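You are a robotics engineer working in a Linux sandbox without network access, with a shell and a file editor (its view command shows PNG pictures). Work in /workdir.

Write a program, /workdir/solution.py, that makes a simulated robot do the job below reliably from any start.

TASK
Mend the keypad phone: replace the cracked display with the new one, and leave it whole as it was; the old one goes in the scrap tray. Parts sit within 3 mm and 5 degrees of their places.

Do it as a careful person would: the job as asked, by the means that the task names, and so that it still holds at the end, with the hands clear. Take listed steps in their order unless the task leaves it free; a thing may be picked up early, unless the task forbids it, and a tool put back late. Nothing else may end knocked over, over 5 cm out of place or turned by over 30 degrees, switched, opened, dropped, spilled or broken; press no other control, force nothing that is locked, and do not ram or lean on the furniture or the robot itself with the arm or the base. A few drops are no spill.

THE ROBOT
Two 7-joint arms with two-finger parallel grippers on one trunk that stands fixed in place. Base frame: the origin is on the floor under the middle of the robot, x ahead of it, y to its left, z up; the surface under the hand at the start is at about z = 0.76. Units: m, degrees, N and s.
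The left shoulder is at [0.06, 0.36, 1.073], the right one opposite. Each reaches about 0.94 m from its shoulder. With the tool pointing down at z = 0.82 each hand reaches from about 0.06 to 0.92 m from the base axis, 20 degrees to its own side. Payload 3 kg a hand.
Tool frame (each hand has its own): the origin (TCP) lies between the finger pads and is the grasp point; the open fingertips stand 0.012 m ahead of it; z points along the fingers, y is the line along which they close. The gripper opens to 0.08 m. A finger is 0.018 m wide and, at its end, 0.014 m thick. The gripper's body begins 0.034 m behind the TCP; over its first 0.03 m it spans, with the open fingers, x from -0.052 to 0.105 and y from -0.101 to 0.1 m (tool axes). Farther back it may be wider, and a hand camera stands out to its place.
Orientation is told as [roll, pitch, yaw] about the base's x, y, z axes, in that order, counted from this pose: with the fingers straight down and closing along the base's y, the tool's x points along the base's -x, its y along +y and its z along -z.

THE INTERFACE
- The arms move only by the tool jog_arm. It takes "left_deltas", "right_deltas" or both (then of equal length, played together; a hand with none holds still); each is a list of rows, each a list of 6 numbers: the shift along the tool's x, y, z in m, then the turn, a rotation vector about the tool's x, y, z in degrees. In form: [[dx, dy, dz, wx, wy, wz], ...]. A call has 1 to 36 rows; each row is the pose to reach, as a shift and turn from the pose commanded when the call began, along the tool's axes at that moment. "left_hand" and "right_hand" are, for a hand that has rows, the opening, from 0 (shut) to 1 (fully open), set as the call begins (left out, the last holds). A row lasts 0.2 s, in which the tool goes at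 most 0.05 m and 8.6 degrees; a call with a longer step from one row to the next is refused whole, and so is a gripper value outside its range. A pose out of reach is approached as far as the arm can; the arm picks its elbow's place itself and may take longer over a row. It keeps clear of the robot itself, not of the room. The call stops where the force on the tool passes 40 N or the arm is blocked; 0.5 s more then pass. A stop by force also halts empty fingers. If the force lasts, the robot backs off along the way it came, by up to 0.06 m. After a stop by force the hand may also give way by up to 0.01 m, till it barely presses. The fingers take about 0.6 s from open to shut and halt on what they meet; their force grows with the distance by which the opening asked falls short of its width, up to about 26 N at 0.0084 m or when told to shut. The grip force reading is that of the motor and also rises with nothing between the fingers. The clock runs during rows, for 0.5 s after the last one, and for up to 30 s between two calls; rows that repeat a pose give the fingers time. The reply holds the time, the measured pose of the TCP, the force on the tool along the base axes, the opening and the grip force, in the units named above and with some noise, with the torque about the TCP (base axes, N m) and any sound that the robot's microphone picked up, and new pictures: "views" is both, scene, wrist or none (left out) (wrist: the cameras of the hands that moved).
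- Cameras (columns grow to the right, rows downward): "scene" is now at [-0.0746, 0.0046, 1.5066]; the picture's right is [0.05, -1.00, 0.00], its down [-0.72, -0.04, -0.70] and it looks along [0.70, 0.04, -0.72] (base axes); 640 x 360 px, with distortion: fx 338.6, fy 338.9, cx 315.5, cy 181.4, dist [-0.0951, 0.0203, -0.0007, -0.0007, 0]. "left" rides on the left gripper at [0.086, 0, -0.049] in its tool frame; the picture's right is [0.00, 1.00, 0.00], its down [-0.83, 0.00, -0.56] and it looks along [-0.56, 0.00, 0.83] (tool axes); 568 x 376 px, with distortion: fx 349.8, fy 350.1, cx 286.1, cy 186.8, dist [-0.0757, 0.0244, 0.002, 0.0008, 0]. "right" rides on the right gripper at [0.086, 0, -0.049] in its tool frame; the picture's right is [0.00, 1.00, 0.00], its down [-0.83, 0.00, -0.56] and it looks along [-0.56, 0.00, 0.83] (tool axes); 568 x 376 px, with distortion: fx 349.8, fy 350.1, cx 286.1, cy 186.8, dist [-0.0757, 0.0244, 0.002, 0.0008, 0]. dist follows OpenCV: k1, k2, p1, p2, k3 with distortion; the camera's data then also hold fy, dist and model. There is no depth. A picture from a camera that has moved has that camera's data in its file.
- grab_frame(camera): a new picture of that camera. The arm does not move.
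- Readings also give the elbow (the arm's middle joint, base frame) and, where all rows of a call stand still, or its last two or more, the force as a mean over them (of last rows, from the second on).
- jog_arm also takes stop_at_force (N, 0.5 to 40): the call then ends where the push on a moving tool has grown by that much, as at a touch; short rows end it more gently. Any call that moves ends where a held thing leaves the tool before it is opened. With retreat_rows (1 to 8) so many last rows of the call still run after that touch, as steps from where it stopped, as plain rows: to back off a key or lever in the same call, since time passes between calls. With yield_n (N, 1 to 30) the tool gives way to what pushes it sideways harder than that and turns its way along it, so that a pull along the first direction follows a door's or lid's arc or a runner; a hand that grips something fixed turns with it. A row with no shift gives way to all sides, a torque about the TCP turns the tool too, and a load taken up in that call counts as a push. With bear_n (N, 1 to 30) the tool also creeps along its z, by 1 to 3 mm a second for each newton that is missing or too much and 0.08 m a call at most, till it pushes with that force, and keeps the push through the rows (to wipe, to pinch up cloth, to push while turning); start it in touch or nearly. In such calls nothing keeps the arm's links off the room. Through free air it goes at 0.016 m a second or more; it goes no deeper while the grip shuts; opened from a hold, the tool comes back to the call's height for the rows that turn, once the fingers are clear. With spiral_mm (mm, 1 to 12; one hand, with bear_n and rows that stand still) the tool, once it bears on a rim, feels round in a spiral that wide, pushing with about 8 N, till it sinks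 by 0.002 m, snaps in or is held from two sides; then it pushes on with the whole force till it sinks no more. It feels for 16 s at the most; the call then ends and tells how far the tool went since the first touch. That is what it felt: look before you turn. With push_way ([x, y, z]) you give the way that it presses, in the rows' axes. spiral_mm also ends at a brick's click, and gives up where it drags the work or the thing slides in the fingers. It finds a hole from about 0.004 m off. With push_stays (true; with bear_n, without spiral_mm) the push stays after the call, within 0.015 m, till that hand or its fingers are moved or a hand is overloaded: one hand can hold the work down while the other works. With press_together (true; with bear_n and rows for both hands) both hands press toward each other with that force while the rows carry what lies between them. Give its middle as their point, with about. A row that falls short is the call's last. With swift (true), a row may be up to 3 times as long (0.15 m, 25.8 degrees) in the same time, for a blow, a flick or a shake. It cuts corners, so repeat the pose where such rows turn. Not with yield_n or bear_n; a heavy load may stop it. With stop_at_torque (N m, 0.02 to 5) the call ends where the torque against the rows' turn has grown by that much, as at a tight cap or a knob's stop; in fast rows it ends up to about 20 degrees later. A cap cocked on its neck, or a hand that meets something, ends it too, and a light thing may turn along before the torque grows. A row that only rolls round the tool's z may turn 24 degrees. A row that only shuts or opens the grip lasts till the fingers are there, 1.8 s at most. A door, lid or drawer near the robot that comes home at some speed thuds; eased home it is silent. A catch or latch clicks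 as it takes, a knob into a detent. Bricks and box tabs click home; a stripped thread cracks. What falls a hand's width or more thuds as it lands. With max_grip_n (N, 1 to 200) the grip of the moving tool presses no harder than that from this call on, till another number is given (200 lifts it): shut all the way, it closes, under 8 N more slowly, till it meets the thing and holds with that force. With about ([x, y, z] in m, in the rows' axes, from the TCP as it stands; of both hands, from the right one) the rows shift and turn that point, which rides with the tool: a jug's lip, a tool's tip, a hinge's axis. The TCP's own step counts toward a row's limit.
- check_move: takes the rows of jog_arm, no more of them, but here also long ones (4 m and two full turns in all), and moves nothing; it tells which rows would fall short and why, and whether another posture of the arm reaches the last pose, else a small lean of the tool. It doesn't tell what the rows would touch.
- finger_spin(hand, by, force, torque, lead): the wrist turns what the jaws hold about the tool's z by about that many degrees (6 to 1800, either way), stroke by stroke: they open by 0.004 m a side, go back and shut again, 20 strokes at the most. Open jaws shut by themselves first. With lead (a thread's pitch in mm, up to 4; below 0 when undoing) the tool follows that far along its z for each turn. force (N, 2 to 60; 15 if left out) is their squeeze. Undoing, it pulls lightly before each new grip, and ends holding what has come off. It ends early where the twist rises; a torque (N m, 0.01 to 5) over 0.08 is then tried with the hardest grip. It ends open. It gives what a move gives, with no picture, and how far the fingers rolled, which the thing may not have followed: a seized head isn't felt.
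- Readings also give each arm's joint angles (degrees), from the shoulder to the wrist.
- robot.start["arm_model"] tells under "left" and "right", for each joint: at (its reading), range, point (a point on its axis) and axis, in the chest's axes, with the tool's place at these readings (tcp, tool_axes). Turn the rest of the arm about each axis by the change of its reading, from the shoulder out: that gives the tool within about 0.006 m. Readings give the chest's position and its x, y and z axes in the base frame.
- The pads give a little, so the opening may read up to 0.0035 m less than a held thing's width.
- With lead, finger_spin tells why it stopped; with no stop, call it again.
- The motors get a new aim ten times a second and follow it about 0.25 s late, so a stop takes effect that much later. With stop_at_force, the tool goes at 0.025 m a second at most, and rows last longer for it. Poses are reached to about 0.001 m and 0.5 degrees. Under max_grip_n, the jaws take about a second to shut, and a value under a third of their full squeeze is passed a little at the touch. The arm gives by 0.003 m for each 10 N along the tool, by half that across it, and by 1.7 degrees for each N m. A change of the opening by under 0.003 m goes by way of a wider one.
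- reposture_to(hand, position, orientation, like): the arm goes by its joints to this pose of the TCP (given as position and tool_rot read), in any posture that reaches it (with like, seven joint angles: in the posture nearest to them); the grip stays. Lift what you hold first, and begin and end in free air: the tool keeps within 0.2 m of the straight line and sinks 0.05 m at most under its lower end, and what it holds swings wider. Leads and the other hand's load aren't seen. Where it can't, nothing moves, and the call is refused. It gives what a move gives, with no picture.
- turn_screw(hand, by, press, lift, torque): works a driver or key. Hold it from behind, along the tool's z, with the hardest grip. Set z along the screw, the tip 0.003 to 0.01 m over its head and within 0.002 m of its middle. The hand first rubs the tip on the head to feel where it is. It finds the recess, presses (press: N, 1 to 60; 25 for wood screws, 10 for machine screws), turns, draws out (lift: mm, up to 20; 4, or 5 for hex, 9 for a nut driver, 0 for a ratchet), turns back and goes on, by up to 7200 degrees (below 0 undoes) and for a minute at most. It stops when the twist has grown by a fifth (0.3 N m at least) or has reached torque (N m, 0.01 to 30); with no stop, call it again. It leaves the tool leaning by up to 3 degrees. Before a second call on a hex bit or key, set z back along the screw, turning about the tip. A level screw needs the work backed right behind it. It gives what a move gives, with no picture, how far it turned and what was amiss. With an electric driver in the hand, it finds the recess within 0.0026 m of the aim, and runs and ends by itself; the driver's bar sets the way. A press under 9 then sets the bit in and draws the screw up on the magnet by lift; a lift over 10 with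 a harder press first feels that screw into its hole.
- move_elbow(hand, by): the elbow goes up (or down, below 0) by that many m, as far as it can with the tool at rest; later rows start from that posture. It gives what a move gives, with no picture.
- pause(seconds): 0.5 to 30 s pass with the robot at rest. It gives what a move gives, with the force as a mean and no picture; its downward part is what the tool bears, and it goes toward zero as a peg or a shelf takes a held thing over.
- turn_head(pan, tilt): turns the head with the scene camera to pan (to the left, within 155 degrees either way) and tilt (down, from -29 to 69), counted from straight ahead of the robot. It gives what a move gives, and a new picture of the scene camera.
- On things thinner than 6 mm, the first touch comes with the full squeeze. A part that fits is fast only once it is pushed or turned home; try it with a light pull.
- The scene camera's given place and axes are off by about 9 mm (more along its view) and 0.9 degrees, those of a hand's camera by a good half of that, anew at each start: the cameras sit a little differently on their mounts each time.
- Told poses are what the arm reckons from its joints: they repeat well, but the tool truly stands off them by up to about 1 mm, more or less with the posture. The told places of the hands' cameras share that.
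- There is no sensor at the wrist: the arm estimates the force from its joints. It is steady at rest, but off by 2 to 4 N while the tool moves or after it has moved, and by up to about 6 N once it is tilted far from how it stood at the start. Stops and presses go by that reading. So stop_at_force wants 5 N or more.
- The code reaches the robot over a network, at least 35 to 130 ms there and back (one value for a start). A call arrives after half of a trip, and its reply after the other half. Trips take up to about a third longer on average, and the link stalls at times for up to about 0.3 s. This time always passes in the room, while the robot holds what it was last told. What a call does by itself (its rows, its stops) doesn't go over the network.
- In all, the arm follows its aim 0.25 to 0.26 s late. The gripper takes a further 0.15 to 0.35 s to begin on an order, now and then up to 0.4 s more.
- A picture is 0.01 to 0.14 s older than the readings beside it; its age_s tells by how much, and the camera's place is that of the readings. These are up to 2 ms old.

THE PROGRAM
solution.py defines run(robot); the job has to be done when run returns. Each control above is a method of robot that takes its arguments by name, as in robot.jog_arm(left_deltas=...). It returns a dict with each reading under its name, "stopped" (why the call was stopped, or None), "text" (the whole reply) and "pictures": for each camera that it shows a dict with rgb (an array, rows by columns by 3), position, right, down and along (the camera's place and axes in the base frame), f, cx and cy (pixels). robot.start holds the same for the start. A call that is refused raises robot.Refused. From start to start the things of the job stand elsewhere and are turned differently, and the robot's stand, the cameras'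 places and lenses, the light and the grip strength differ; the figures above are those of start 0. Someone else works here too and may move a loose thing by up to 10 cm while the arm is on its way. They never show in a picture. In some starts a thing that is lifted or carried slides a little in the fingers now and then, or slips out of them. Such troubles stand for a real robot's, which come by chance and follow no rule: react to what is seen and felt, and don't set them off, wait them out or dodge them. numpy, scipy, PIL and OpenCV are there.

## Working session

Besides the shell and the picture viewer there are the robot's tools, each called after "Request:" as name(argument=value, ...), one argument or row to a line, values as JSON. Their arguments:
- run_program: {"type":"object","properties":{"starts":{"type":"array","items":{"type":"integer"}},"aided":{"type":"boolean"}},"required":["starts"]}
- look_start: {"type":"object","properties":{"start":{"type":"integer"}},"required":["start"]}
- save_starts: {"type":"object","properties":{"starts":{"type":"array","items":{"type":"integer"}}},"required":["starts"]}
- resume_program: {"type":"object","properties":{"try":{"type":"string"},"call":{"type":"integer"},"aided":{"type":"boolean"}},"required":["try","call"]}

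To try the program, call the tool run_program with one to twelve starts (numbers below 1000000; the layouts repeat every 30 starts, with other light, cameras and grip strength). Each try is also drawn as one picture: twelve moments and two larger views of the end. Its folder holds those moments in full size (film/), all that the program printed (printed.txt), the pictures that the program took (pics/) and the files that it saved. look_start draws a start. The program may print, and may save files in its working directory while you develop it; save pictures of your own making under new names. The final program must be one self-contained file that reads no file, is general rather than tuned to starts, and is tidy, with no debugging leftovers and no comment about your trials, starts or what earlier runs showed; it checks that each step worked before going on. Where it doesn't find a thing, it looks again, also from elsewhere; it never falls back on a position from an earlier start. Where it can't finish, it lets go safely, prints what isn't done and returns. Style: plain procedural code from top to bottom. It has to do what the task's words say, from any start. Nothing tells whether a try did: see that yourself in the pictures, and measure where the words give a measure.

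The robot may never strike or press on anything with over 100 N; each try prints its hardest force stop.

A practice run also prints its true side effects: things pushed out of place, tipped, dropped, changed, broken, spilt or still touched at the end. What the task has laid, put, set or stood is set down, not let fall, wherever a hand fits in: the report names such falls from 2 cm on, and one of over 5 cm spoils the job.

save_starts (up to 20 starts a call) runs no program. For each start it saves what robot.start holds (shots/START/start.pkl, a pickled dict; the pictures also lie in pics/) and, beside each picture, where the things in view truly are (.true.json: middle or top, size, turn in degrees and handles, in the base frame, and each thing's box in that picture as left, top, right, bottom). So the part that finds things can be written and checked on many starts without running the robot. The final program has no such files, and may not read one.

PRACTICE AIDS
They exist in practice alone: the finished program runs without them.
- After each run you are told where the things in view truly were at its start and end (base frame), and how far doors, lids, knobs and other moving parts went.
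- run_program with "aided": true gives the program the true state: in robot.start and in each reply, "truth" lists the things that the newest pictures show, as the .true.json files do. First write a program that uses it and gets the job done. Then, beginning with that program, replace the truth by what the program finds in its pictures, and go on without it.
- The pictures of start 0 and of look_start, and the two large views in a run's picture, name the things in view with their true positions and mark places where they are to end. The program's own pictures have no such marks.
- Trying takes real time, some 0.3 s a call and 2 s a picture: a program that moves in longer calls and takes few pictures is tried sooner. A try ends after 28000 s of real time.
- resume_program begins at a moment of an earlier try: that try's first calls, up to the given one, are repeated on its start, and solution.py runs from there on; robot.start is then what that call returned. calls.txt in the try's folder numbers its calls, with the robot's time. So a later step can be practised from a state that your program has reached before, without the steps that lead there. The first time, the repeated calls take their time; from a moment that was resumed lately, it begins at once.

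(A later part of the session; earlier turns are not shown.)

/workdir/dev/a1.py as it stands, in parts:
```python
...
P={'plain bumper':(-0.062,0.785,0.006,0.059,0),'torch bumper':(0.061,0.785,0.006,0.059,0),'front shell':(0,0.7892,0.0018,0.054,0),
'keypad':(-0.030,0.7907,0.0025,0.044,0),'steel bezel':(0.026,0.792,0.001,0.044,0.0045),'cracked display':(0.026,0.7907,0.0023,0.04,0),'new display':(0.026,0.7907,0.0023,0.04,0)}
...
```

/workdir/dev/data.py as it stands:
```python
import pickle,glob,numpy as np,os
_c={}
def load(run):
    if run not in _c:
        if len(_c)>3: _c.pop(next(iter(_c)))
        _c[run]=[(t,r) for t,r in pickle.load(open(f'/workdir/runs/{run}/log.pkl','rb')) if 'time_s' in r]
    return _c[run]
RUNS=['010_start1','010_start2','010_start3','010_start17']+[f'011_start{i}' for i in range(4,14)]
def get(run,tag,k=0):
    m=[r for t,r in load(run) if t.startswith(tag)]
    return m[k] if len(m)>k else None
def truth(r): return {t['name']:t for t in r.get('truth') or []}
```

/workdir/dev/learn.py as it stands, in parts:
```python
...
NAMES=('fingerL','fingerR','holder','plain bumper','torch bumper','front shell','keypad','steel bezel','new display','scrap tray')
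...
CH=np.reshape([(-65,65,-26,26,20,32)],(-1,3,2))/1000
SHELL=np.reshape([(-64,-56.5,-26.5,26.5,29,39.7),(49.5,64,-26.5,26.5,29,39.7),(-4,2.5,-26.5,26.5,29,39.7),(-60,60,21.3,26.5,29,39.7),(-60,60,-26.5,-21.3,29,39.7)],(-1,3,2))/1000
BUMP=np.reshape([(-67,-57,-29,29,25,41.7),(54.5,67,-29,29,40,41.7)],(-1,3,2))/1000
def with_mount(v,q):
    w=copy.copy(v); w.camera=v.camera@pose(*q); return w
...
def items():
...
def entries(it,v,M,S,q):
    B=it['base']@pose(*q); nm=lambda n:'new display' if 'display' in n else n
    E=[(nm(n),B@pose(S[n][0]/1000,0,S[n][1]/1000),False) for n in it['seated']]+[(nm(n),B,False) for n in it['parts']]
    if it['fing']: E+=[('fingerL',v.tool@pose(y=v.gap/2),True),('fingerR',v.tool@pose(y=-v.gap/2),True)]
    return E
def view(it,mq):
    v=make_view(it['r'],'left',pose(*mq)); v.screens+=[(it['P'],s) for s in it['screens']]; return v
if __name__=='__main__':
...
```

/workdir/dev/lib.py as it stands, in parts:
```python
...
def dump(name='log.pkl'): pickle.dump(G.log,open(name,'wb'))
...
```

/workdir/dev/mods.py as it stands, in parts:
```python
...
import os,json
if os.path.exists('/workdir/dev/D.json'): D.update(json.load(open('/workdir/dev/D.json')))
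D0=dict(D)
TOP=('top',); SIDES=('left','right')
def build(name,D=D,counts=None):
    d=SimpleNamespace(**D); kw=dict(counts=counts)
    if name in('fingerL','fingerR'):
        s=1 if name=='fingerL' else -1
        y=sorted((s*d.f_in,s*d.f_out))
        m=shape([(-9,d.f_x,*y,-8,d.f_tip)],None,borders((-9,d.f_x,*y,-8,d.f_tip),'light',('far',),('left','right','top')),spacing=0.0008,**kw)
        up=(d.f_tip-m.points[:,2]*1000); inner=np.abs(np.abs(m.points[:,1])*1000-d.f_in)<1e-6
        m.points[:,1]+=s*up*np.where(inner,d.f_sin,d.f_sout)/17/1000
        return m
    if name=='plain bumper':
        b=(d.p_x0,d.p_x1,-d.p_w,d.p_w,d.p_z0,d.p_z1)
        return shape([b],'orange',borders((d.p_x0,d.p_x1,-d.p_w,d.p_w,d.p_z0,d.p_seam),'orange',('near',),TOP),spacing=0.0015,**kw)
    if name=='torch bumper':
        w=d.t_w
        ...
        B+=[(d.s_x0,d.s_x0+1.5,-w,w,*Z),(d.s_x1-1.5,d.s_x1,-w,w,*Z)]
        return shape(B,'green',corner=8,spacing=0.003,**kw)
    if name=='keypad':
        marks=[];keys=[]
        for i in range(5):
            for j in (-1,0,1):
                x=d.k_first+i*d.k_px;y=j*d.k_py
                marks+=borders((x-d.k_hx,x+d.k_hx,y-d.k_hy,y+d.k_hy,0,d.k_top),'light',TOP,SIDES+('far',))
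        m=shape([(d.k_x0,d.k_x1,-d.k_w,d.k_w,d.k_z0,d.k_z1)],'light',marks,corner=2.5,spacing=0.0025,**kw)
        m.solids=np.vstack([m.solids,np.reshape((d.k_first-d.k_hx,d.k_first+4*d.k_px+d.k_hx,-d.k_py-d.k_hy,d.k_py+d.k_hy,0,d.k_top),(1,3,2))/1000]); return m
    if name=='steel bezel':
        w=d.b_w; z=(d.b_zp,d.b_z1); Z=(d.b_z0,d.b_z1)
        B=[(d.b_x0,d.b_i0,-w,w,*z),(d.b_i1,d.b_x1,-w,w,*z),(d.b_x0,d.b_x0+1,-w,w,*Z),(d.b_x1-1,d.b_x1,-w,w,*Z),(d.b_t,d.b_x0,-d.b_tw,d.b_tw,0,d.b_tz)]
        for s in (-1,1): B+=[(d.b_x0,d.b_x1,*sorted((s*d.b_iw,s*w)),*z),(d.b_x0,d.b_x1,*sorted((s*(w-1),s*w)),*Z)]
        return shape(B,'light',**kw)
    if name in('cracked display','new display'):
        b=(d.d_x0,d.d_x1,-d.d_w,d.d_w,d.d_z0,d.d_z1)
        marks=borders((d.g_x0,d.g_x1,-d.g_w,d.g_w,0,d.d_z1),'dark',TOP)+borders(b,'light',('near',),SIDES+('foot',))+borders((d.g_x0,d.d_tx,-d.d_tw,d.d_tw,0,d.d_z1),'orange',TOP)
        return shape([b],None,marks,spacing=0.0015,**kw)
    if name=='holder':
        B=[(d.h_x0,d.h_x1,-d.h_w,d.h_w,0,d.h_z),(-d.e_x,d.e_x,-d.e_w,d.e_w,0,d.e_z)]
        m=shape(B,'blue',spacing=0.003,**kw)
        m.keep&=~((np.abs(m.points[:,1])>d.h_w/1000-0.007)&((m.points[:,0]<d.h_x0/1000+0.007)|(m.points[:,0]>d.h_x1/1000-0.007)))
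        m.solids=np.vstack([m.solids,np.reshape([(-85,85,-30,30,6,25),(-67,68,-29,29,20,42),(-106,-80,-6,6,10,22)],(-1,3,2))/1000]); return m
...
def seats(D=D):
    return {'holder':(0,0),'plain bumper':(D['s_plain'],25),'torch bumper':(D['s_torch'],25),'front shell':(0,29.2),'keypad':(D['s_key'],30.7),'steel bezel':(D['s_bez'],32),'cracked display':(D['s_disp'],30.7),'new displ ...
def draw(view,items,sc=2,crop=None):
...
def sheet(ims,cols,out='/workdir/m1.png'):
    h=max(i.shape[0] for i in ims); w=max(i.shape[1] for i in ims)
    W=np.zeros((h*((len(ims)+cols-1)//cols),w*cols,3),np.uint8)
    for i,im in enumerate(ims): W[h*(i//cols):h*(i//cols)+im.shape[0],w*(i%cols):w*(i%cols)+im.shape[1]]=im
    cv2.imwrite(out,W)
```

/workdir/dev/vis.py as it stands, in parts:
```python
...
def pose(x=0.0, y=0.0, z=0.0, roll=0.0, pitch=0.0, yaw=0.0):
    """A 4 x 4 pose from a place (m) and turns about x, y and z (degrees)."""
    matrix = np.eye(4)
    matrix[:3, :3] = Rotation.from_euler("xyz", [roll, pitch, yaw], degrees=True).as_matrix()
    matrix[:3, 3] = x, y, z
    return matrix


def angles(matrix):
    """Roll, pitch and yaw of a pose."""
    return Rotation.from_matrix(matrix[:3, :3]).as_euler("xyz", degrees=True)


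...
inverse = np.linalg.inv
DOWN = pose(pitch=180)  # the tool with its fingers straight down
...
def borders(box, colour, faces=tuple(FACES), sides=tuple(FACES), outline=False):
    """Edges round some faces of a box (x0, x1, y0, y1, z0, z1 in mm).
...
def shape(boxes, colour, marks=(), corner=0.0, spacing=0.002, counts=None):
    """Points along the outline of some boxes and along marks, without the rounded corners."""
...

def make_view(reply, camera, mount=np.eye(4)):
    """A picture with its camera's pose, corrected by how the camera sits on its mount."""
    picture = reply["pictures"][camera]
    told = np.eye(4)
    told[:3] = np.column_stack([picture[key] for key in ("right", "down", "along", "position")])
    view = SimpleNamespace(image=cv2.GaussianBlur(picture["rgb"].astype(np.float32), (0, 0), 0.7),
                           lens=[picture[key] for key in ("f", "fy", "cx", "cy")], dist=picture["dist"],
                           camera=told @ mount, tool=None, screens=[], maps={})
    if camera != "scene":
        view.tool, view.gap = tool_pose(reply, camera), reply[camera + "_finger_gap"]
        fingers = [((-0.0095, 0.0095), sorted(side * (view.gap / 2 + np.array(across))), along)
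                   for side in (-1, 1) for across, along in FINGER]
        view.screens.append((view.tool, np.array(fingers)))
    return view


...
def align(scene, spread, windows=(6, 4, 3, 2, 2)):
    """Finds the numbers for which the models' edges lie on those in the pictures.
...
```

```bash
cd /workdir && cat > dev/t2.py <<'E'
import sys; sys.path.insert(0,'/workdir/dev')
from learn import *
IT,MQ=pickle.load(open('dev/items.pkl','rb')); M={n:build(n) for n in NAMES}; S=seats()
ims=[]
for a in sys.argv[3:]:
    a,c=a.split('@'); run,tag,k=a.split(':')
    it=[i for i in IT if i['run']==run and i['tag'].startswith(tag)][int(k)]
    v=view(it,MQ[run]); ims.append(draw(v,[(M[n],T,w) for n,T,w in entries(it,v,M,S,it['q'])],int(sys.argv[2]),list(map(int,c.split(',')))))
sheet(ims,int(sys.argv[1]))
E
python3 dev/t2.py 2 3 "011_start8:at plain:1@100,0,400,130" "011_start7:at plain:0@100,0,400,130" "011_start8:at torch:1@100,0,400,130" "010_start3:at torch:0@130,0,430,130" "010_start3:at keypad:1@130,0,430,170" "011_start8:at keypad:0@110,0,410,170" ; cp m1.png m2.png;  python3 dev/t2.py 2 3 "010_start3:at steel:1@130,0,430,200" "011_start8:at steel:0@110,0,410,200" "010_start3:at cracked:0@130,0,430,170" "011_start8:held new:0@110,0,410,170" "011_start8:hover new:0@110,80,410,270" "011_start8:at front:1@40,0,340,190"
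```

```text
(no output)
```

View /workdir/m2.png

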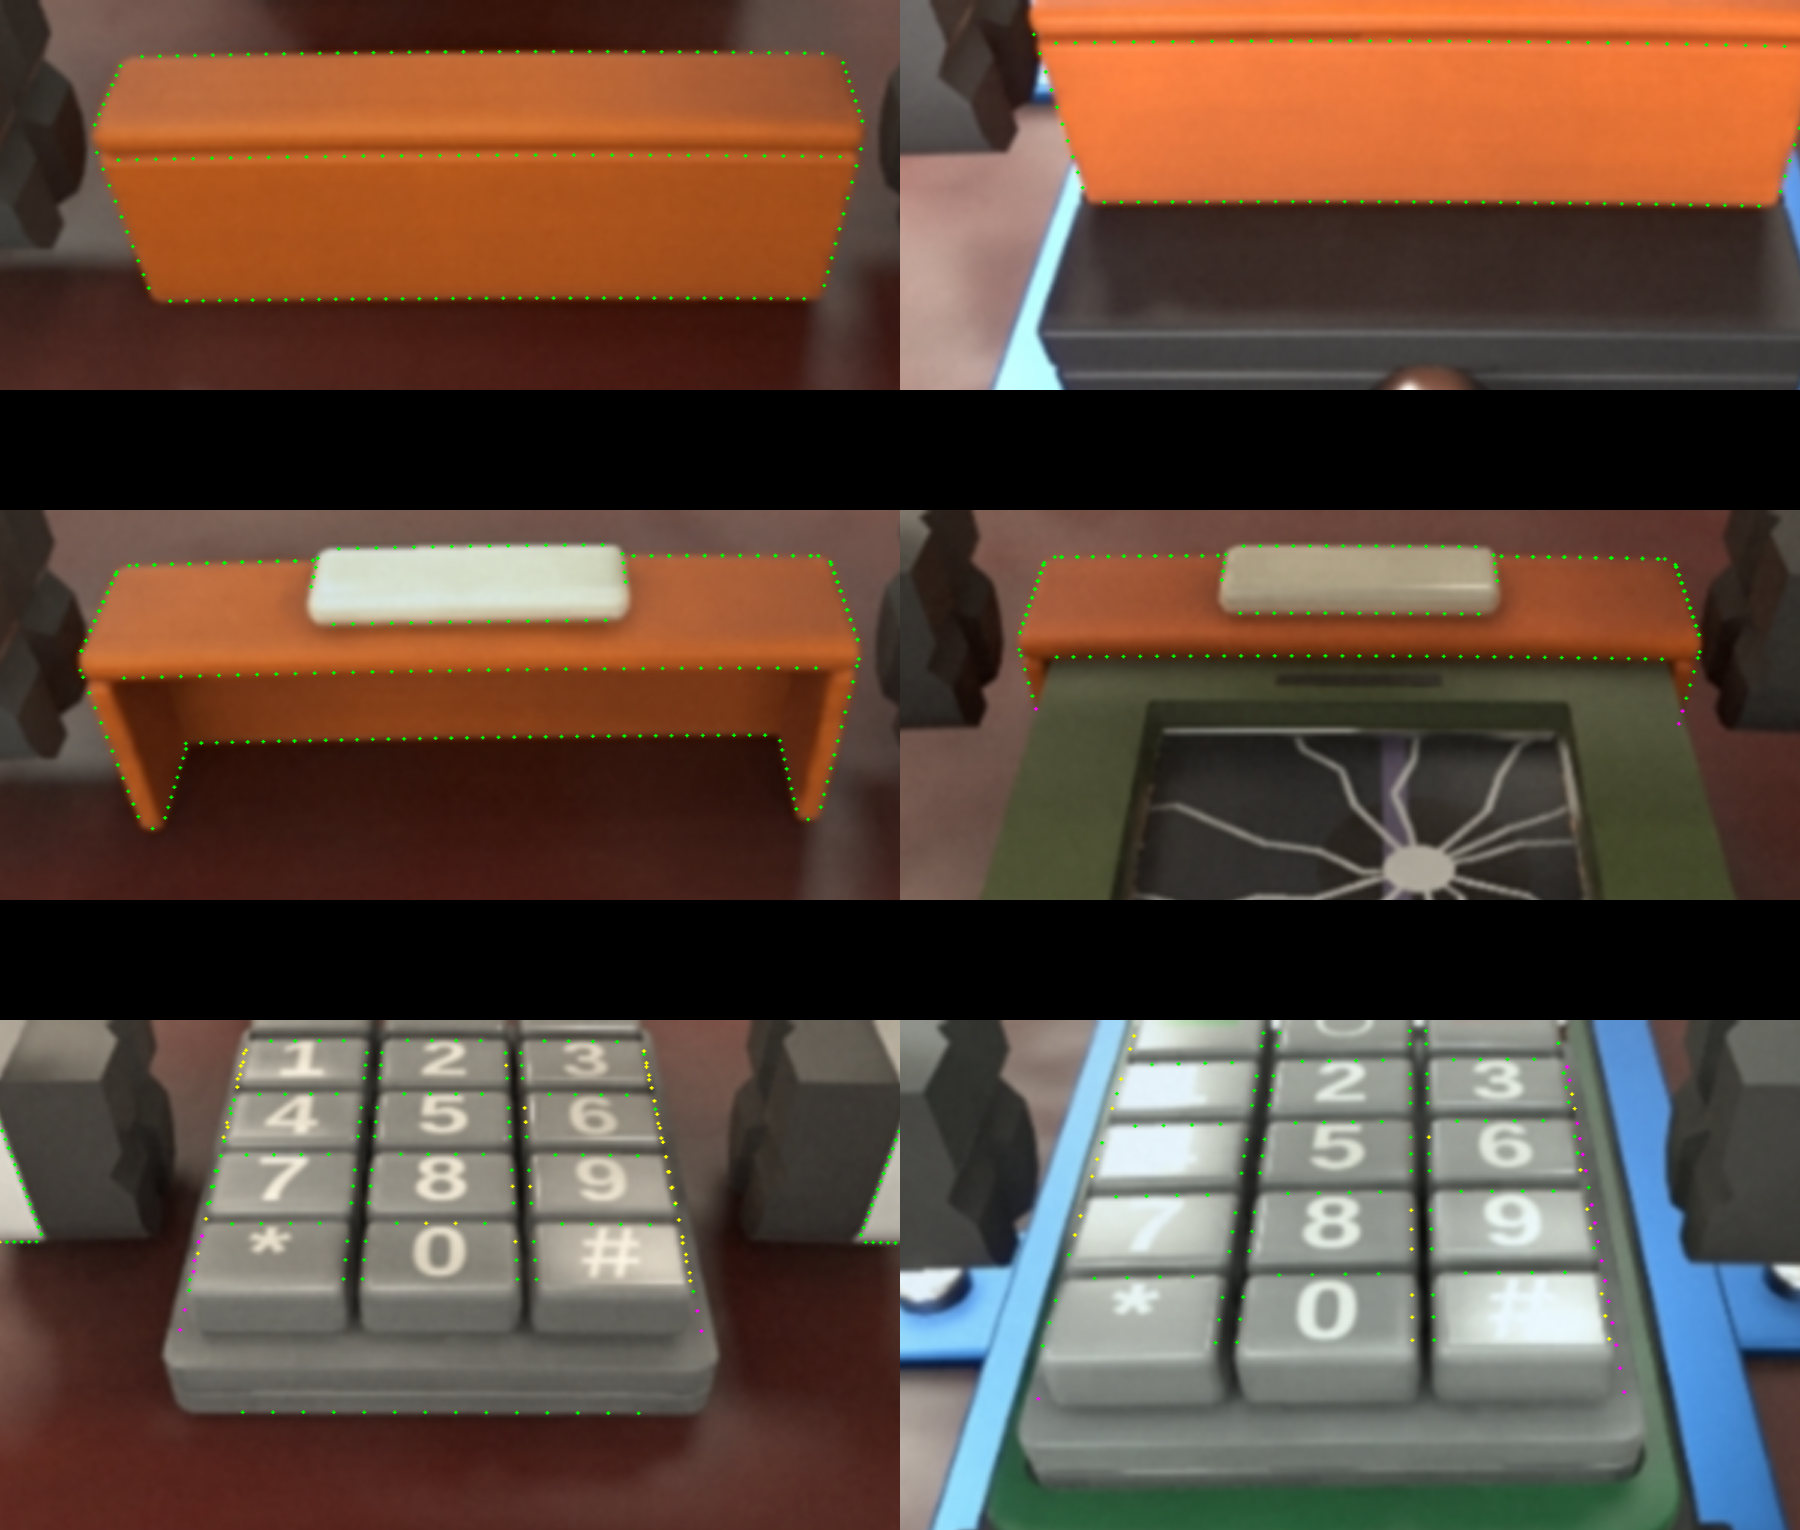

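View /workdir/m1.png

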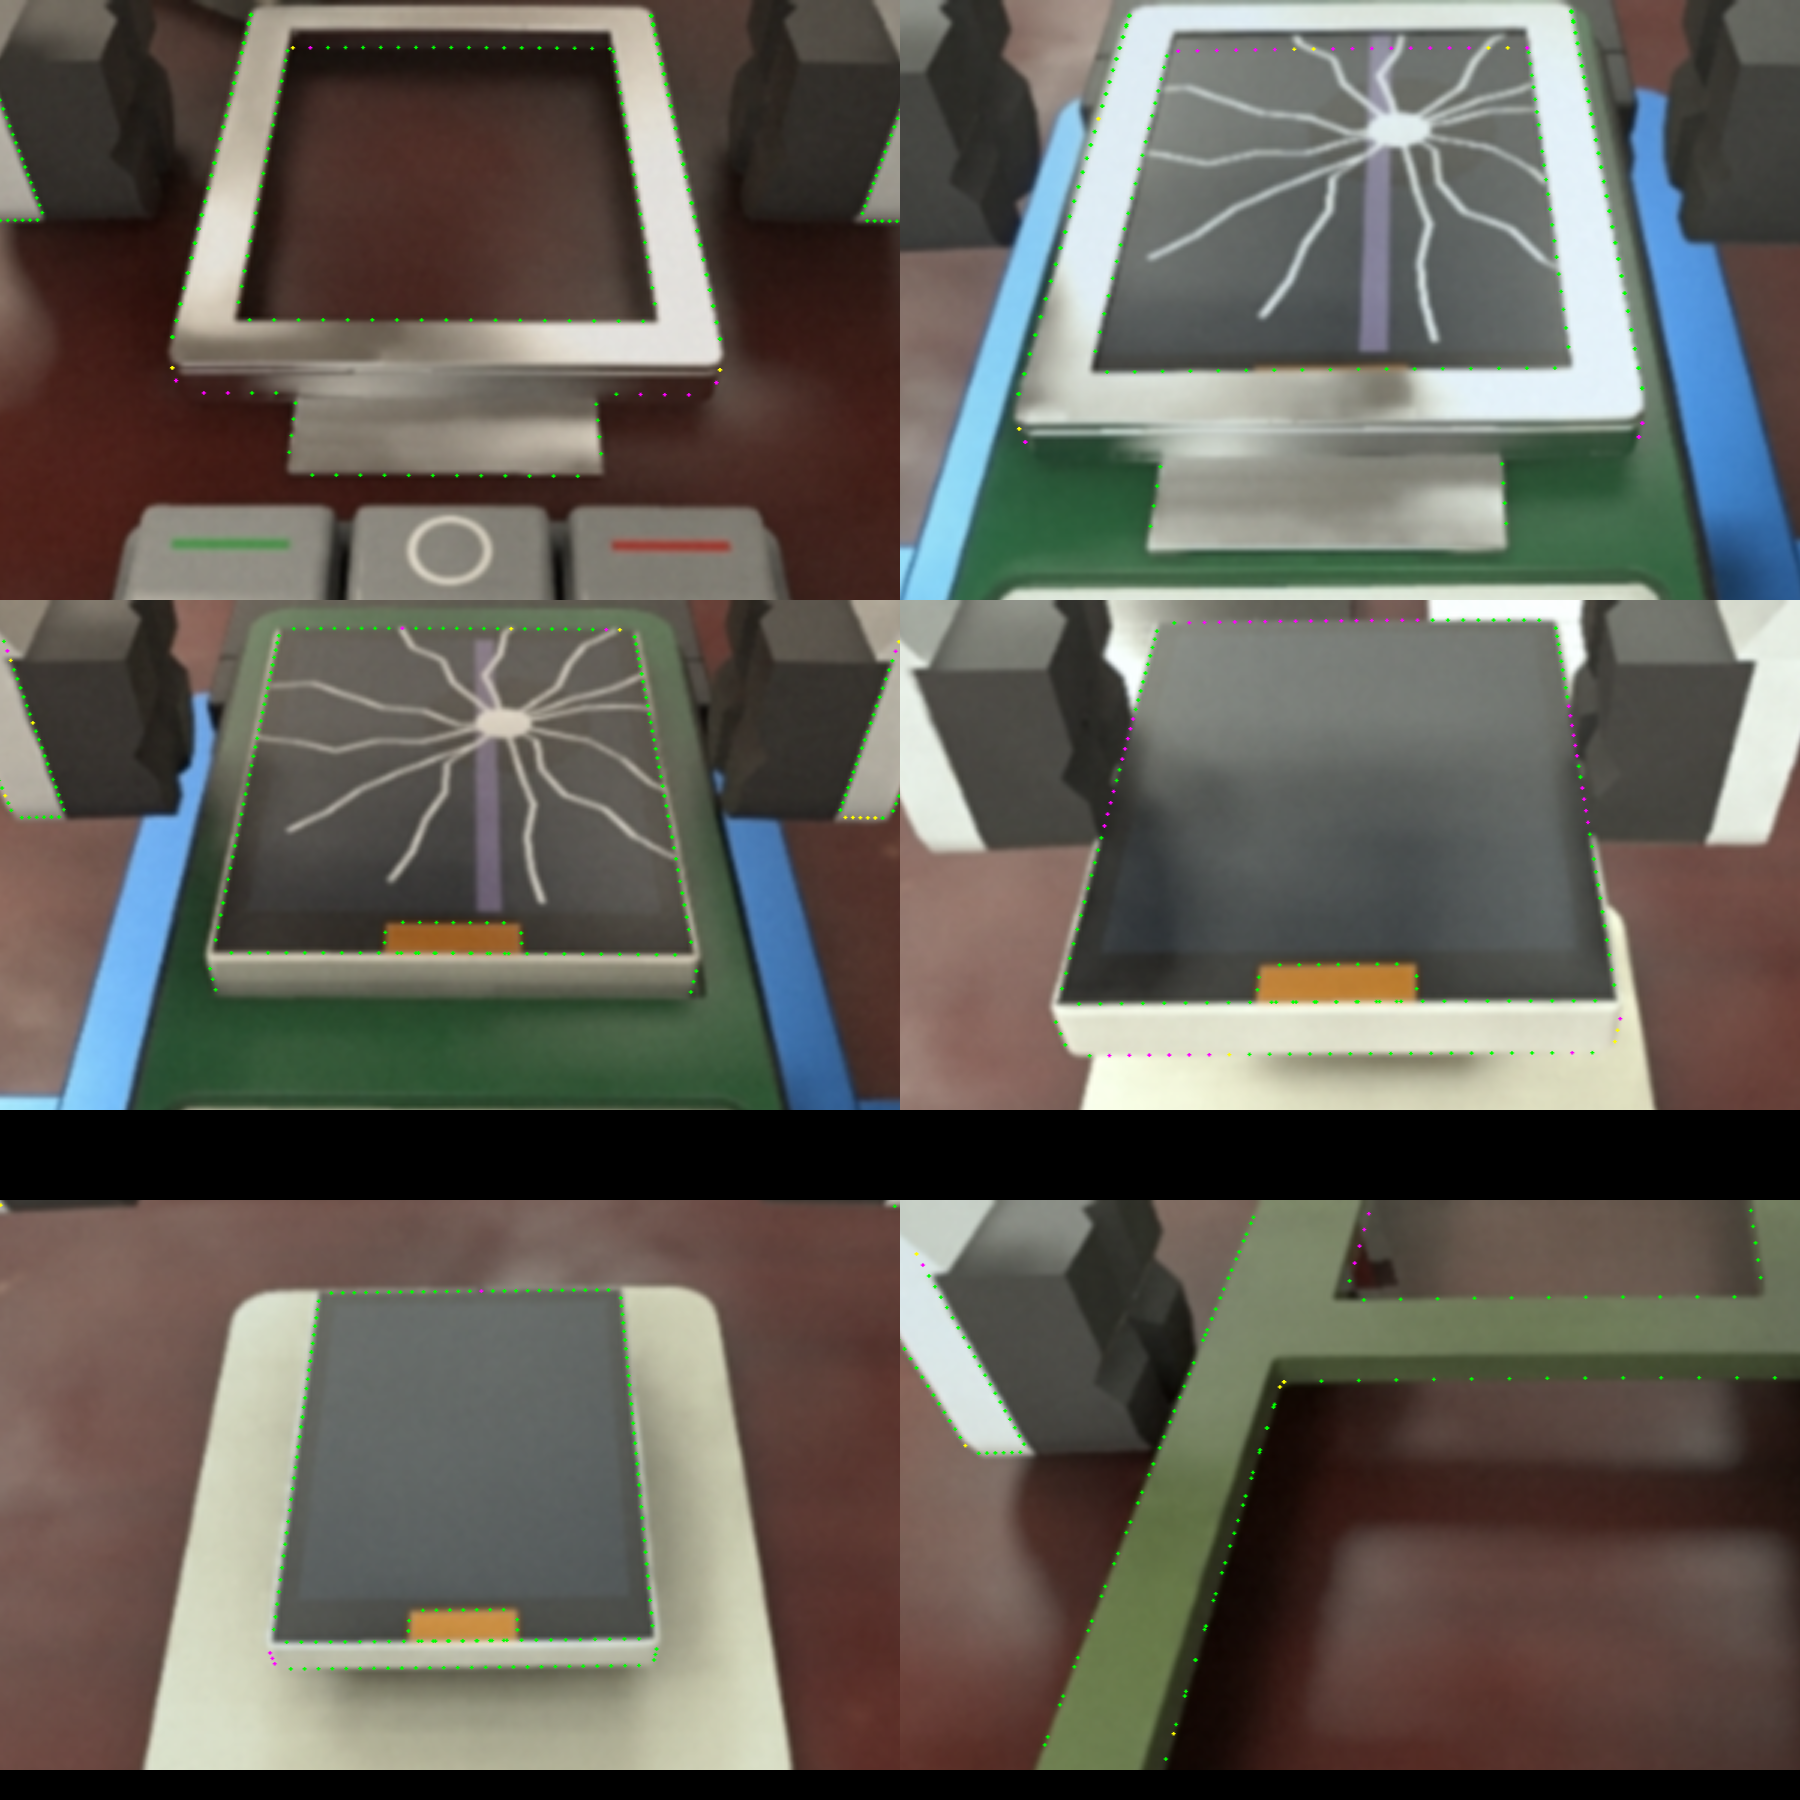

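```bash
cd /workdir && python3 - <<'E'
import json
s=open('dev/mods.py').read()
s=s.replace("-8,d.f_tip","-5.5,d.f_tip")
a=s.index("        w=d.b_w;"); b=s.index("    if name in('cracked")
s=s[:a]+'''        frame=(d.b_x0,d.b_x1,-d.b_w,d.b_w,0,d.b_z1); tab=(d.b_t,d.b_x0-1,-d.b_tw,d.b_tw,0,d.b_tz)
        marks=borders(frame,'light',TOP,SIDES+('far',))+borders((d.b_i0,d.b_i1,-d.b_iw,d.b_iw,0,d.b_z1),'dark',TOP)+borders(tab,'light',TOP,SIDES+('near',))
        return shape([frame,tab],None,marks,**kw)
'''+s[b:]
s=s.replace("corner=2.5,spacing=0.0025","corner=2,spacing=0.0025")
open('dev/mods.py','w').write(s)
D=json.load(open('dev/D.json')); D.update(k_w=21.9,k_z1=3.0,k_x0=-26.4,k_x1=26.4,k_first=-20.2,s_key=-30.2,b_i1=23.2,b_x0=-27.8,b_x1=27.8)
json.dump(D,open('dev/D.json','w'))
E
time python3 dev/learn.py 3 3 2 2 2 2 2>&1 | sed 's/np.float64//g' | tail -2
cat > dev/t3.py <<'E'
import sys; sys.path.insert(0,'/workdir/dev')
from learn import *
IT,MQ=pickle.load(open('dev/items.pkl','rb')); M={n:build(n) for n in NAMES}; S=seats()
np.set_printoptions(suppress=True,precision=2,linewidth=200)
res={}
for run in RUNS:
    c=truth(get(run,'calib'))['front shell']['centre']; P=pose(c[0],c[1],0.76); prev=None; seen=set()
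    for tag,r in load(run):
        kind,_,n=tag.partition(' '); T=truth(r)
        if kind not in('at','held','over') or 'left' not in r['pictures'] or n not in T: continue
        if kind!='at' and r['left_finger_gap']<0.03: continue
        v=make_view(r,'left',pose(*MQ[run])); m=M['new display' if 'display' in n else n]
        first=tag not in seen and n!='new display'; seen.add(tag)
        if kind=='at' and first: v.screens+=[(P,CH)]+([(P,SHELL)] if 'bumper' in n else [])
        t=T[n]
        if t['tilt']>0: prev=None; continue
        B=pose(*t['centre'][:2],t['foot_top_z'][0],yaw=t['yaw']+90)@pose(0.004 if 'bezel' in n else 0)
        q,sh=align(lambda q:[(v,m,B@pose(*q),False)],[.003,.003,.003,.3,3 if kind!='at' else .3,2])
        W=B@pose(*q); H=inverse(v.tool@DOWN)@W; h=np.r_[H[:3,3]*1000,angles(H)]
        if kind=='at' and first: res.setdefault((n,'seat'),[]).append(np.r_[(W[:3,3]-P[:3,3])*1000,angles(W),sh])
        if kind!='at' and prev is not None: res.setdefault((n,kind+('1' if first else '2')),[]).append(np.r_[h-prev,sh])
        prev=h
for k in sorted(res):
    a=np.array(res[k]); med=np.median(a,0); print(k,len(a),'med',med,'p80',np.percentile(np.abs(a-med),80,axis=0)[:6],'min share',a[:,6].min().round(2))
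E
python3 dev/t3.py
```

```text
2.0 0.05 {'holder': (0.92), 'plain bumper': (0.81), 'torch bumper': (0.88), 'front shell': (0.8), 'keypad': (0.86), 'fingerL': (0.76), 'fingerR': (0.76), 'steel bezel': (0.91), 'scrap tray': (0.89), 'new display': (0.88)}
f_x=9.01 f_in=9.47 f_out=14.38 f_tip=9.95 f_sin=0.11 f_sout=0.19 p_x0=-5.55 p_x1=5.55 p_w=29.38 p_z0=0.00 p_z1=16.40 p_seam=14.21 t_x0=-6.89 t_x1=6.89 t_w=29.49 t_z0=-0.00 t_z1=16.40 t_in=27.81 t_back=4.90 t_under=14.86 l_x0=-2.82 l_x1=4.13 l_w=11.96 l_z=18.80 s_x0=-64.71 s_x1=64.71 s_w=26.80 s_z0=-0.00 s_z1=10.59 s_zp=7.58 w_x0=2.17 w_x1=49.09 w_w=17.91 o_x0=-55.05 o_x1=-4.29 o_w=21.03 k_x0=-27.10 k_x1=27.10 k_w=21.87 k_z0=-0.00 k_z1=2.62 k_top=9.54 k_first=-20.04 k_px=9.72 k_py=13.41 k_hx=4.82 k_hy=5.96 b_x0=-27.78 b_x1=27.78 b_w=21.87 b_z0=-0.00 b_z1=4.17 b_zp=4.48 b_i0=-23.27 b_i1=22.52 b_iw=17.07 b_t=-36.27 b_tw=12.08 b_tz=0.36 d_x0=-26.04 d_x1=26.04 d_w=19.73 d_z0=0.00 d_z1=4.84 g_x0=-25.47 g_x1=25.28 g_w=19.36 d_tx=-21.89 d_tw=5.54 h_x0=-86.04 h_x1=84.78 h_w=42.31 h_z=8.64 e_x=11.54 e_w=64.85 e_z=2.37 r_x=49.57 r_y=54.77 r_z=19.20 r_z0=0.00 s_plain=-62.34 s_torch=60.74 s_key=-30.51 s_bez=25.70 s_disp=25.34
('cracked display', 'held1') 8 med [-0.61  0.11 -0.05 -0.01  0.64 -0.02  0.73] p80 [0.37 0.25 0.22 0.19 0.37 0.08] min share 0.71
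('cracked display', 'over1') 7 med [ 0.22  0.13  0.04 -0.05 -0.29  0.03  0.77] p80 [0.38 0.36 0.25 0.12 0.37 0.13] min share 0.72
('cracked display', 'seat') 13 med [25.31  0.23 30.67 -0.   -0.07  0.01  0.96] p80 [0.37 0.66 0.42 0.05 0.1  0.07] min share 0.92
('front shell', 'held1') 13 med [ 0.06  0.1  -0.    0.01  0.02 -0.02  0.69] p80 [0.35 0.98 0.43 0.1  0.09 0.19] min share 0.57
('front shell', 'held2') 8 med [-0.03 -0.42  0.08 -0.03  0.03  0.11  0.91] p80 [0.21 0.8  0.25 0.05 0.2  0.26] min share 0.88
('front shell', 'over1') 11 med [-0.01  0.06 -0.   -0.05  0.1   0.04  0.9 ] p80 [0.33 0.25 0.27 0.08 0.04 0.04] min share 0.84
('front shell', 'over2') 8 med [ 0.11  0.16 -0.1   0.14 -0.11 -0.03  0.72] p80 [0.34 0.47 0.47 0.17 0.07 0.05] min share 0.66
('front shell', 'seat') 14 med [-0.57  0.05 29.38  0.   -0.03  0.01  0.7 ] p80 [0.25 0.51 0.46 0.03 0.04 0.07] min share 0.64
('keypad', 'held1') 12 med [-0.43 -0.28  0.26  0.03 -0.02  0.02  0.77] p80 [0.88 1.19 0.81 0.14 0.26 0.24] min share 0.52
('keypad', 'held2') 10 med [ 0.19 -0.15  0.13 -0.05 -0.32 -0.04  0.79] p80 [0.45 0.65 0.39 0.11 0.53 0.18] min share 0.76
('keypad', 'over1') 11 med [-0.21  0.04 -0.07  0.   -0.1   0.1   0.79] p80 [0.46 0.4  0.37 0.1  0.44 0.11] min share 0.51
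('keypad', 'over2') 7 med [ 0.18  0.03 -0.12 -0.03  0.1  -0.03  0.81] p80 [0.3  0.33 0.3  0.11 0.2  0.09] min share 0.74
('keypad', 'seat') 14 med [-29.89   0.09  30.72   0.02  -0.05  -0.16   0.79] p80 [0.48 0.52 0.67 0.08 0.1  0.25] min share 0.51
('new display', 'held2') 10 med [ 0.28 -0.24 -0.11 -0.02  0.01  0.02  0.76] p80 [0.56 0.76 0.36 0.17 0.15 0.63] min share 0.69
('new display', 'over2') 7 med [-0.07  0.03 -0.03  0.02  0.46  0.07  0.75] p80 [0.45 0.13 0.23 0.19 0.25 0.08] min share 0.69
('plain bumper', 'held1') 14 med [ 0.19 -0.16 -0.17 -0.02 -0.3   0.04  0.97] p80 [0.33 0.84 0.32 0.11 0.96 0.17] min share 0.73
('plain bumper', 'held2') 3 med [ 0.62  0.72  1.03 -0.06 -0.97  0.56  0.87] p80 [0.81 0.24 0.39 0.06 1.09 0.09] min share 0.81
('plain bumper', 'over1') 13 med [ 0.02  0.08  0.05 -0.02 -0.24  0.03  0.96] p80 [0.19 0.31 0.34 0.18 0.53 0.28] min share 0.78
('plain bumper', 'over2') 3 med [ 0.2  -0.23 -0.1  -0.12  0.46 -0.18  0.87] p80 [0.27 0.15 0.27 0.17 1.1  0.21] min share 0.85
('plain bumper', 'seat') 14 med [-62.07  -0.12  25.09  -0.01   0.    -0.02   0.95] p80 [0.28 0.56 0.54 0.03 0.09 0.08] min share 0.71
('steel bezel', 'held1') 13 med [-0.19  0.11  0.19  0.01  0.03  0.01  0.77] p80 [0.31 0.64 0.3  0.09 0.18 0.06] min share 0.64
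('steel bezel', 'held2') 13 med [ 0.19 -0.05  0.04  0.01 -0.    0.05  0.82] p80 [0.48 0.71 0.44 0.08 0.26 0.23] min share 0.68
('steel bezel', 'over1') 11 med [ 0.13 -0.12 -0.28 -0.04 -0.08 -0.01  0.79] p80 [0.29 0.33 0.25 0.2  0.43 0.12] min share 0.67
('steel bezel', 'over2') 10 med [-0.41 -0.12  0.26  0.    0.04 -0.06  0.76] p80 [0.26 0.25 0.26 0.14 0.19 0.09] min share 0.68
('steel bezel', 'seat') 14 med [25.69 -0.03 32.08 -0.   -0.05 -0.03  0.97] p80 [0.25 0.54 0.41 0.04 0.07 0.05] min share 0.94
('torch bumper', 'held1') 14 med [ 0.07 -0.06 -0.19 -0.01  0.07 -0.05  0.95] p80 [0.4  0.91 0.47 0.22 0.18 0.3 ] min share 0.87
('torch bumper', 'held2') 7 med [ 0.12 -0.1   0.33 -0.01 -0.11  0.04  0.94] p80 [0.27 0.8  0.62 0.37 0.15 0.37] min share 0.86
('torch bumper', 'over1') 14 med [-0.02  0.12 -0.07 -0.04 -0.07 -0.08  0.93] p80 [0.17 0.22 0.29 0.2  0.26 0.33] min share 0.86
('torch bumper', 'over2') 5 med [ 0.12  0.06  0.14  0.   -0.01 -0.09  0.96] p80 [0.19 0.2  0.2  0.35 0.18 0.39] min share 0.91
('torch bumper', 'seat') 14 med [60.75 -0.09 25.07 -0.   -0.02 -0.03  0.95] p80 [0.29 0.65 0.32 0.04 0.09 0.13] min share 0.81
real	0m27.593s
user	0m45.553s
sys	0m0.432s
```

```bash
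cd /workdir && cat > dev/t4.py <<'E'
import sys; sys.path.insert(0,'/workdir/dev')
from learn import *
np.set_printoptions(suppress=True,precision=2,linewidth=200)
for run in RUNS[:8]:
    a=[]
    for tag,r in load(run):
        if 'left' in r['pictures']:
            v=make_view(r,'left'); H=inverse(v.tool)@v.camera; a.append(np.r_[H[:3,3]*1000,angles(H)])
    a=np.array(a); print(run,a.mean(0),a.std(0))
p=get(run,'calib')['pictures']['left']; print({k:v for k,v in p.items() if k!='rgb'})
IT,MQ=pickle.load(open('dev/items.pkl','rb')); M={n:build(n) for n in NAMES}
for run in RUNS:
    a=[]
    for tag,r in load(run):
        if 'left' in r['pictures']:
            v=make_view(r,'left',pose(*MQ[run]))
            if not a: C=inverse(v.tool)@v.camera
            v.camera=v.tool@C
            q,sh=align(lambda q:[(v,M['fingerL'],v.tool@pose(0,v.gap/2+q[0]+q[1],q[2]),True),(v,M['fingerR'],v.tool@pose(0,-v.gap/2+q[0]-q[1],q[2]),True)],[.002]*3)
            a.append(np.r_[q*1000,sh,tag.startswith(('held','over','down'))])
    a=np.array(a); h=a[:,-1]>0; print(run,'free',a[~h].mean(0)[:5],a[~h].std(0)[:3],'held',a[h].mean(0)[:3],a[h].std(0)[:3])
E
python3 dev/t4.py
```

```text
010_start1 [ 86.75  -0.48 -48.91 -34.17   0.    89.97] [0.19 0.18 0.16 0.03 0.02 0.03]
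010_start2 [ 86.74   0.5  -48.83 -34.31   0.01  89.98] [0.15 0.2  0.16 0.03 0.03 0.03]
010_start3 [ 85.4   -0.72 -48.83 -34.22   0.01  90.09] [0.2  0.19 0.15 0.03 0.03 0.03]
010_start17 [ 85.27  -0.2  -48.83 -34.2   -0.    90.05] [0.15 0.18 0.15 0.03 0.03 0.03]
011_start4 [ 86.    -0.95 -48.9  -34.2    0.03  89.99] [0.22 0.18 0.15 0.03 0.03 0.03]
011_start5 [ 85.77  -0.57 -48.88 -34.14  -0.01  89.97] [0.18 0.17 0.16 0.03 0.03 0.03]
011_start6 [ 86.37   0.67 -48.85 -34.2   -0.03  90.02] [0.17 0.17 0.18 0.03 0.03 0.03]
011_start7 [ 85.38   0.42 -48.88 -34.21  -0.04  89.96] [0.19 0.15 0.15 0.03 0.03 0.03]
{'position': array([0.58, 0.2 , 1.01]), 'right': array([ 0.,  1., -0.]), 'down': array([ 0.83, -0.  ,  0.56]), 'along': array([ 0.56, -0.  , -0.83]), 'f': 349.8, 'cx': 286.1, 'cy': 186.8, 'fy': 350.1, 'dist': array([-0.08,  0.02,  0.  ,  0.  ,  0.  ]), 'model': 'radial', 'age_s': 0.127}
010_start1 free [ 0.05 -0.08 -0.11  0.88  0.96] [0.02 0.03 0.1 ] held [ 0.06 -0.14 -0.1 ] [0.01 0.27 0.04]
010_start2 free [-0.22 -0.04  0.1   0.93  0.98] [0.01 0.05 0.03] held [-0.22 -0.06  0.08] [0.01 0.04 0.04]
010_start3 free [0.24 0.03 0.46 0.94 0.91] [0.01 0.05 0.13] held [0.25 0.01 0.43] [0.01 0.04 0.15]
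010_start17 free [-0.04  0.15  0.29  0.94  0.96] [0.01 0.07 0.09] held [-0.04  0.04  0.31] [0.01 0.25 0.03]
011_start4 free [ 0.05 -0.05 -0.29  0.88  0.96] [0.01 0.03 0.18] held [ 0.05 -0.15 -0.26] [0.   0.3  0.03]
011_start5 free [-0.14 -0.15 -0.17  0.91  0.97] [0.02 0.04 0.06] held [-0.13 -0.18 -0.19] [0.01 0.25 0.18]
011_start6 free [0.16 0.16 0.13 0.94 0.97] [0.02 0.04 0.1 ] held [0.17 0.13 0.1 ] [0.01 0.03 0.04]
011_start7 free [0.02 0.1  0.02 0.8  0.84] [0.02 0.07 0.03] held [0.05 0.05 0.  ] [0.02 0.21 0.06]
011_start8 free [-0.05  0.05  0.12  0.94  0.96] [0.01 0.06 0.11] held [-0.04  0.01  0.13] [0.01 0.05 0.04]
011_start9 free [-0.1  -0.17 -0.26  0.93  0.98] [0.02 0.03 0.03] held [-0.08 -0.17 -0.27] [0.01 0.02 0.03]
011_start10 free [0.05 0.04 0.23 0.95 0.97] [0.01 0.03 0.05] held [ 0.05 -0.02  0.25] [0.01 0.19 0.02]
011_start11 free [-0.16  0.04  0.14  0.93  0.98] [0.01 0.05 0.05] held [-0.15 -0.04  0.15] [0.02 0.24 0.03]
011_start12 free [-0.08  0.06  0.06  0.92  0.97] [0.03 0.04 0.06] held [-0.05 -0.01  0.07] [0.02 0.2  0.13]
011_start13 free [ 0.03 -0.05 -0.2   0.94  0.98] [0.02 0.04 0.04] held [ 0.02 -0.03 -0.22] [0.01 0.03 0.04]
```

```bash
cd /workdir && python3 - <<'E'
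s=open('dev/vis.py').read()
s=s.replace('''def make_view(reply, camera, mount=np.eye(4)):
    """A picture with its camera's pose, corrected by how the camera sits on its mount."""''','''def make_view(reply, camera, mount=None):
    """A picture with its camera's pose: as told, or from the tool's pose and the camera's known mount."""''')
s=s.replace("camera=told @ mount,","camera=told,")
s=s.replace('''        fingers = [((-0.0095''','''        if mount is not None:
            view.camera = view.tool @ mount
        fingers = [((-0.0095''')
open('dev/vis.py','w').write(s)
s=open('dev/learn.py').read()
s=s.replace("make_view(it['r'],'left',pose(*mq))","make_view(it['r'],'left',NOM@pose(*mq))").replace("def with_mount","NOM=pose(0.086,0,-0.0489,-34.2,0,90)\ndef with_mount")
open('dev/learn.py','w').write(s)
s=open('dev/t3.py').read()
s=s.replace("pose(*MQ[run])","NOM@pose(*MQ[run])")
open('dev/t3.py','w').write(s)
E
python3 dev/learn.py 4 3 2 2 2 2 2>&1 | sed 's/np.float64//g' | tail -2; python3 dev/t3.py
```

```text
2.0 0.04 {'holder': (0.93), 'plain bumper': (0.81), 'torch bumper': (0.88), 'front shell': (0.8), 'keypad': (0.86), 'fingerL': (0.92), 'fingerR': (0.95), 'steel bezel': (0.9), 'scrap tray': (0.89), 'new display': (0.88)}
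f_x=9.13 f_in=9.34 f_out=14.24 f_tip=9.93 f_sin=0.11 f_sout=0.19 p_x0=-5.55 p_x1=5.55 p_w=29.34 p_z0=0.00 p_z1=16.37 p_seam=14.18 t_x0=-6.89 t_x1=6.89 t_w=29.45 t_z0=-0.00 t_z1=16.35 t_in=27.76 t_back=4.85 t_under=14.80 l_x0=-2.82 l_x1=4.11 l_w=11.94 l_z=18.74 s_x0=-64.61 s_x1=64.60 s_w=26.77 s_z0=-0.01 s_z1=10.53 s_zp=7.52 w_x0=2.16 w_x1=49.12 w_w=17.89 o_x0=-54.96 o_x1=-4.25 o_w=21.02 k_x0=-27.13 k_x1=27.13 k_w=21.74 k_z0=-0.00 k_z1=2.35 k_top=9.46 k_first=-20.03 k_px=9.71 k_py=13.40 k_hx=4.83 k_hy=5.96 b_x0=-27.70 b_x1=27.70 b_w=21.83 b_z0=-0.00 b_z1=4.14 b_zp=4.48 b_i0=-23.27 b_i1=22.44 b_iw=17.04 b_t=-36.23 b_tw=12.06 b_tz=0.31 d_x0=-26.06 d_x1=26.06 d_w=19.70 d_z0=0.00 d_z1=4.82 g_x0=-25.49 g_x1=25.16 g_w=19.33 d_tx=-21.92 d_tw=5.53 h_x0=-86.00 h_x1=84.57 h_w=42.24 h_z=8.68 e_x=11.54 e_w=64.78 e_z=2.34 r_x=49.60 r_y=54.79 r_z=18.99 r_z0=0.00 s_plain=-62.29 s_torch=60.67 s_key=-30.48 s_bez=25.67 s_disp=25.33
('cracked display', 'held1') 8 med [-0.35 -0.   -0.08 -0.    0.67 -0.01  0.73] p80 [0.24 0.26 0.29 0.17 0.4  0.08] min share 0.71
('cracked display', 'over1') 7 med [ 0.22  0.01 -0.07 -0.05 -0.26 -0.01  0.77] p80 [0.16 0.02 0.05 0.12 0.42 0.06] min share 0.72
('cracked display', 'seat') 13 med [25.29  0.12 30.79 -0.02 -0.08 -0.03  0.96] p80 [0.37 0.43 0.47 0.05 0.12 0.07] min share 0.92
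('front shell', 'held1') 13 med [-0.06  0.07 -0.03  0.02  0.02 -0.04  0.7 ] p80 [0.19 0.77 0.43 0.09 0.07 0.13] min share 0.66
('front shell', 'held2') 8 med [ 0.07 -0.42 -0.09 -0.04  0.04  0.08  0.9 ] p80 [0.06 0.57 0.11 0.03 0.2  0.29] min share 0.88
('front shell', 'over1') 11 med [ 0.01  0.03 -0.09 -0.06  0.09  0.03  0.9 ] p80 [0.04 0.03 0.02 0.09 0.06 0.04] min share 0.84
('front shell', 'over2') 8 med [-0.01 -0.04  0.07  0.13 -0.11 -0.02  0.69] p80 [0.07 0.06 0.06 0.17 0.09 0.05] min share 0.52
('front shell', 'seat') 14 med [-0.6   0.06 29.38 -0.   -0.01 -0.01  0.69] p80 [0.24 0.43 0.63 0.04 0.04 0.07] min share 0.64
('keypad', 'held1') 12 med [-0.47 -0.09  0.37  0.01  0.03  0.01  0.79] p80 [0.6  0.98 0.42 0.1  0.21 0.25] min share 0.53
('keypad', 'held2') 10 med [ 0.24 -0.1   0.19  0.01 -0.24 -0.04  0.83] p80 [0.32 0.56 0.46 0.14 0.39 0.11] min share 0.77
('keypad', 'over1') 11 med [ 0.07 -0.   -0.02 -0.02 -0.14  0.02  0.82] p80 [0.22 0.03 0.16 0.1  0.1  0.1 ] min share 0.78
('keypad', 'over2') 7 med [ 0.03  0.03 -0.07 -0.    0.12  0.01  0.82] p80 [0.17 0.05 0.11 0.11 0.14 0.09] min share 0.75
('keypad', 'seat') 14 med [-29.9   -0.02  30.75  -0.    -0.03  -0.11   0.82] p80 [0.53 0.46 0.64 0.07 0.1  0.19] min share 0.5
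('new display', 'held2') 10 med [ 0.11 -0.45 -0.09 -0.01  0.01  0.01  0.76] p80 [0.27 0.79 0.13 0.17 0.13 0.64] min share 0.69
('new display', 'over2') 7 med [-0.19  0.03 -0.07  0.02  0.45  0.05  0.74] p80 [0.12 0.04 0.09 0.16 0.27 0.12] min share 0.69
('plain bumper', 'held1') 14 med [ 0.17  0.06 -0.14 -0.02 -0.25  0.02  0.97] p80 [0.16 0.55 0.16 0.11 1.   0.18] min share 0.73
('plain bumper', 'held2') 3 med [ 0.32  0.33  1.11 -0.06 -0.85  0.56  0.87] p80 [0.5  0.23 0.31 0.05 1.08 0.16] min share 0.82
('plain bumper', 'over1') 13 med [ 0.   -0.    0.01 -0.02 -0.19  0.05  0.96] p80 [0.04 0.02 0.04 0.19 0.31 0.23] min share 0.79
('plain bumper', 'over2') 3 med [ 0.03 -0.03 -0.02 -0.12  0.35 -0.19  0.87] p80 [0.19 0.03 0.07 0.18 1.11 0.26] min share 0.85
('plain bumper', 'seat') 14 med [-61.98   0.11  24.98  -0.01   0.02  -0.03   0.94] p80 [0.25 0.54 0.38 0.02 0.1  0.12] min share 0.71
('steel bezel', 'held1') 13 med [-0.12  0.14  0.21  0.01  0.03 -0.01  0.77] p80 [0.14 0.75 0.23 0.09 0.16 0.06] min share 0.64
('steel bezel', 'held2') 13 med [ 0.11 -0.2  -0.06  0.01 -0.01  0.06  0.82] p80 [0.27 0.87 0.23 0.07 0.21 0.27] min share 0.68
('steel bezel', 'over1') 11 med [ 0.25 -0.04 -0.24 -0.04 -0.07 -0.02  0.8 ] p80 [0.27 0.05 0.1  0.2  0.45 0.11] min share 0.67
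('steel bezel', 'over2') 10 med [-0.28  0.05  0.24  0.01  0.05 -0.04  0.76] p80 [0.23 0.02 0.18 0.14 0.22 0.09] min share 0.68
('steel bezel', 'seat') 14 med [25.67 -0.06 32.12  0.   -0.04 -0.04  0.97] p80 [0.22 0.57 0.32 0.06 0.07 0.07] min share 0.95
('torch bumper', 'held1') 14 med [ 0.18 -0.08 -0.2  -0.02  0.07 -0.04  0.95] p80 [0.22 0.85 0.21 0.2  0.21 0.27] min share 0.87
('torch bumper', 'held2') 7 med [ 0.17 -0.04  0.48 -0.02 -0.06 -0.1   0.94] p80 [0.11 0.67 0.66 0.35 0.19 0.51] min share 0.86
('torch bumper', 'over1') 14 med [ 0.    0.   -0.09 -0.04 -0.05 -0.09  0.93] p80 [0.05 0.03 0.1  0.18 0.24 0.33] min share 0.86
('torch bumper', 'over2') 5 med [ 0.06  0.02 -0.01  0.02  0.   -0.09  0.95] p80 [0.04 0.01 0.01 0.34 0.14 0.39] min share 0.93
('torch bumper', 'seat') 14 med [60.75 -0.01 25.06 -0.    0.   -0.06  0.96] p80 [0.25 0.49 0.49 0.05 0.1  0.1 ] min share 0.81
```

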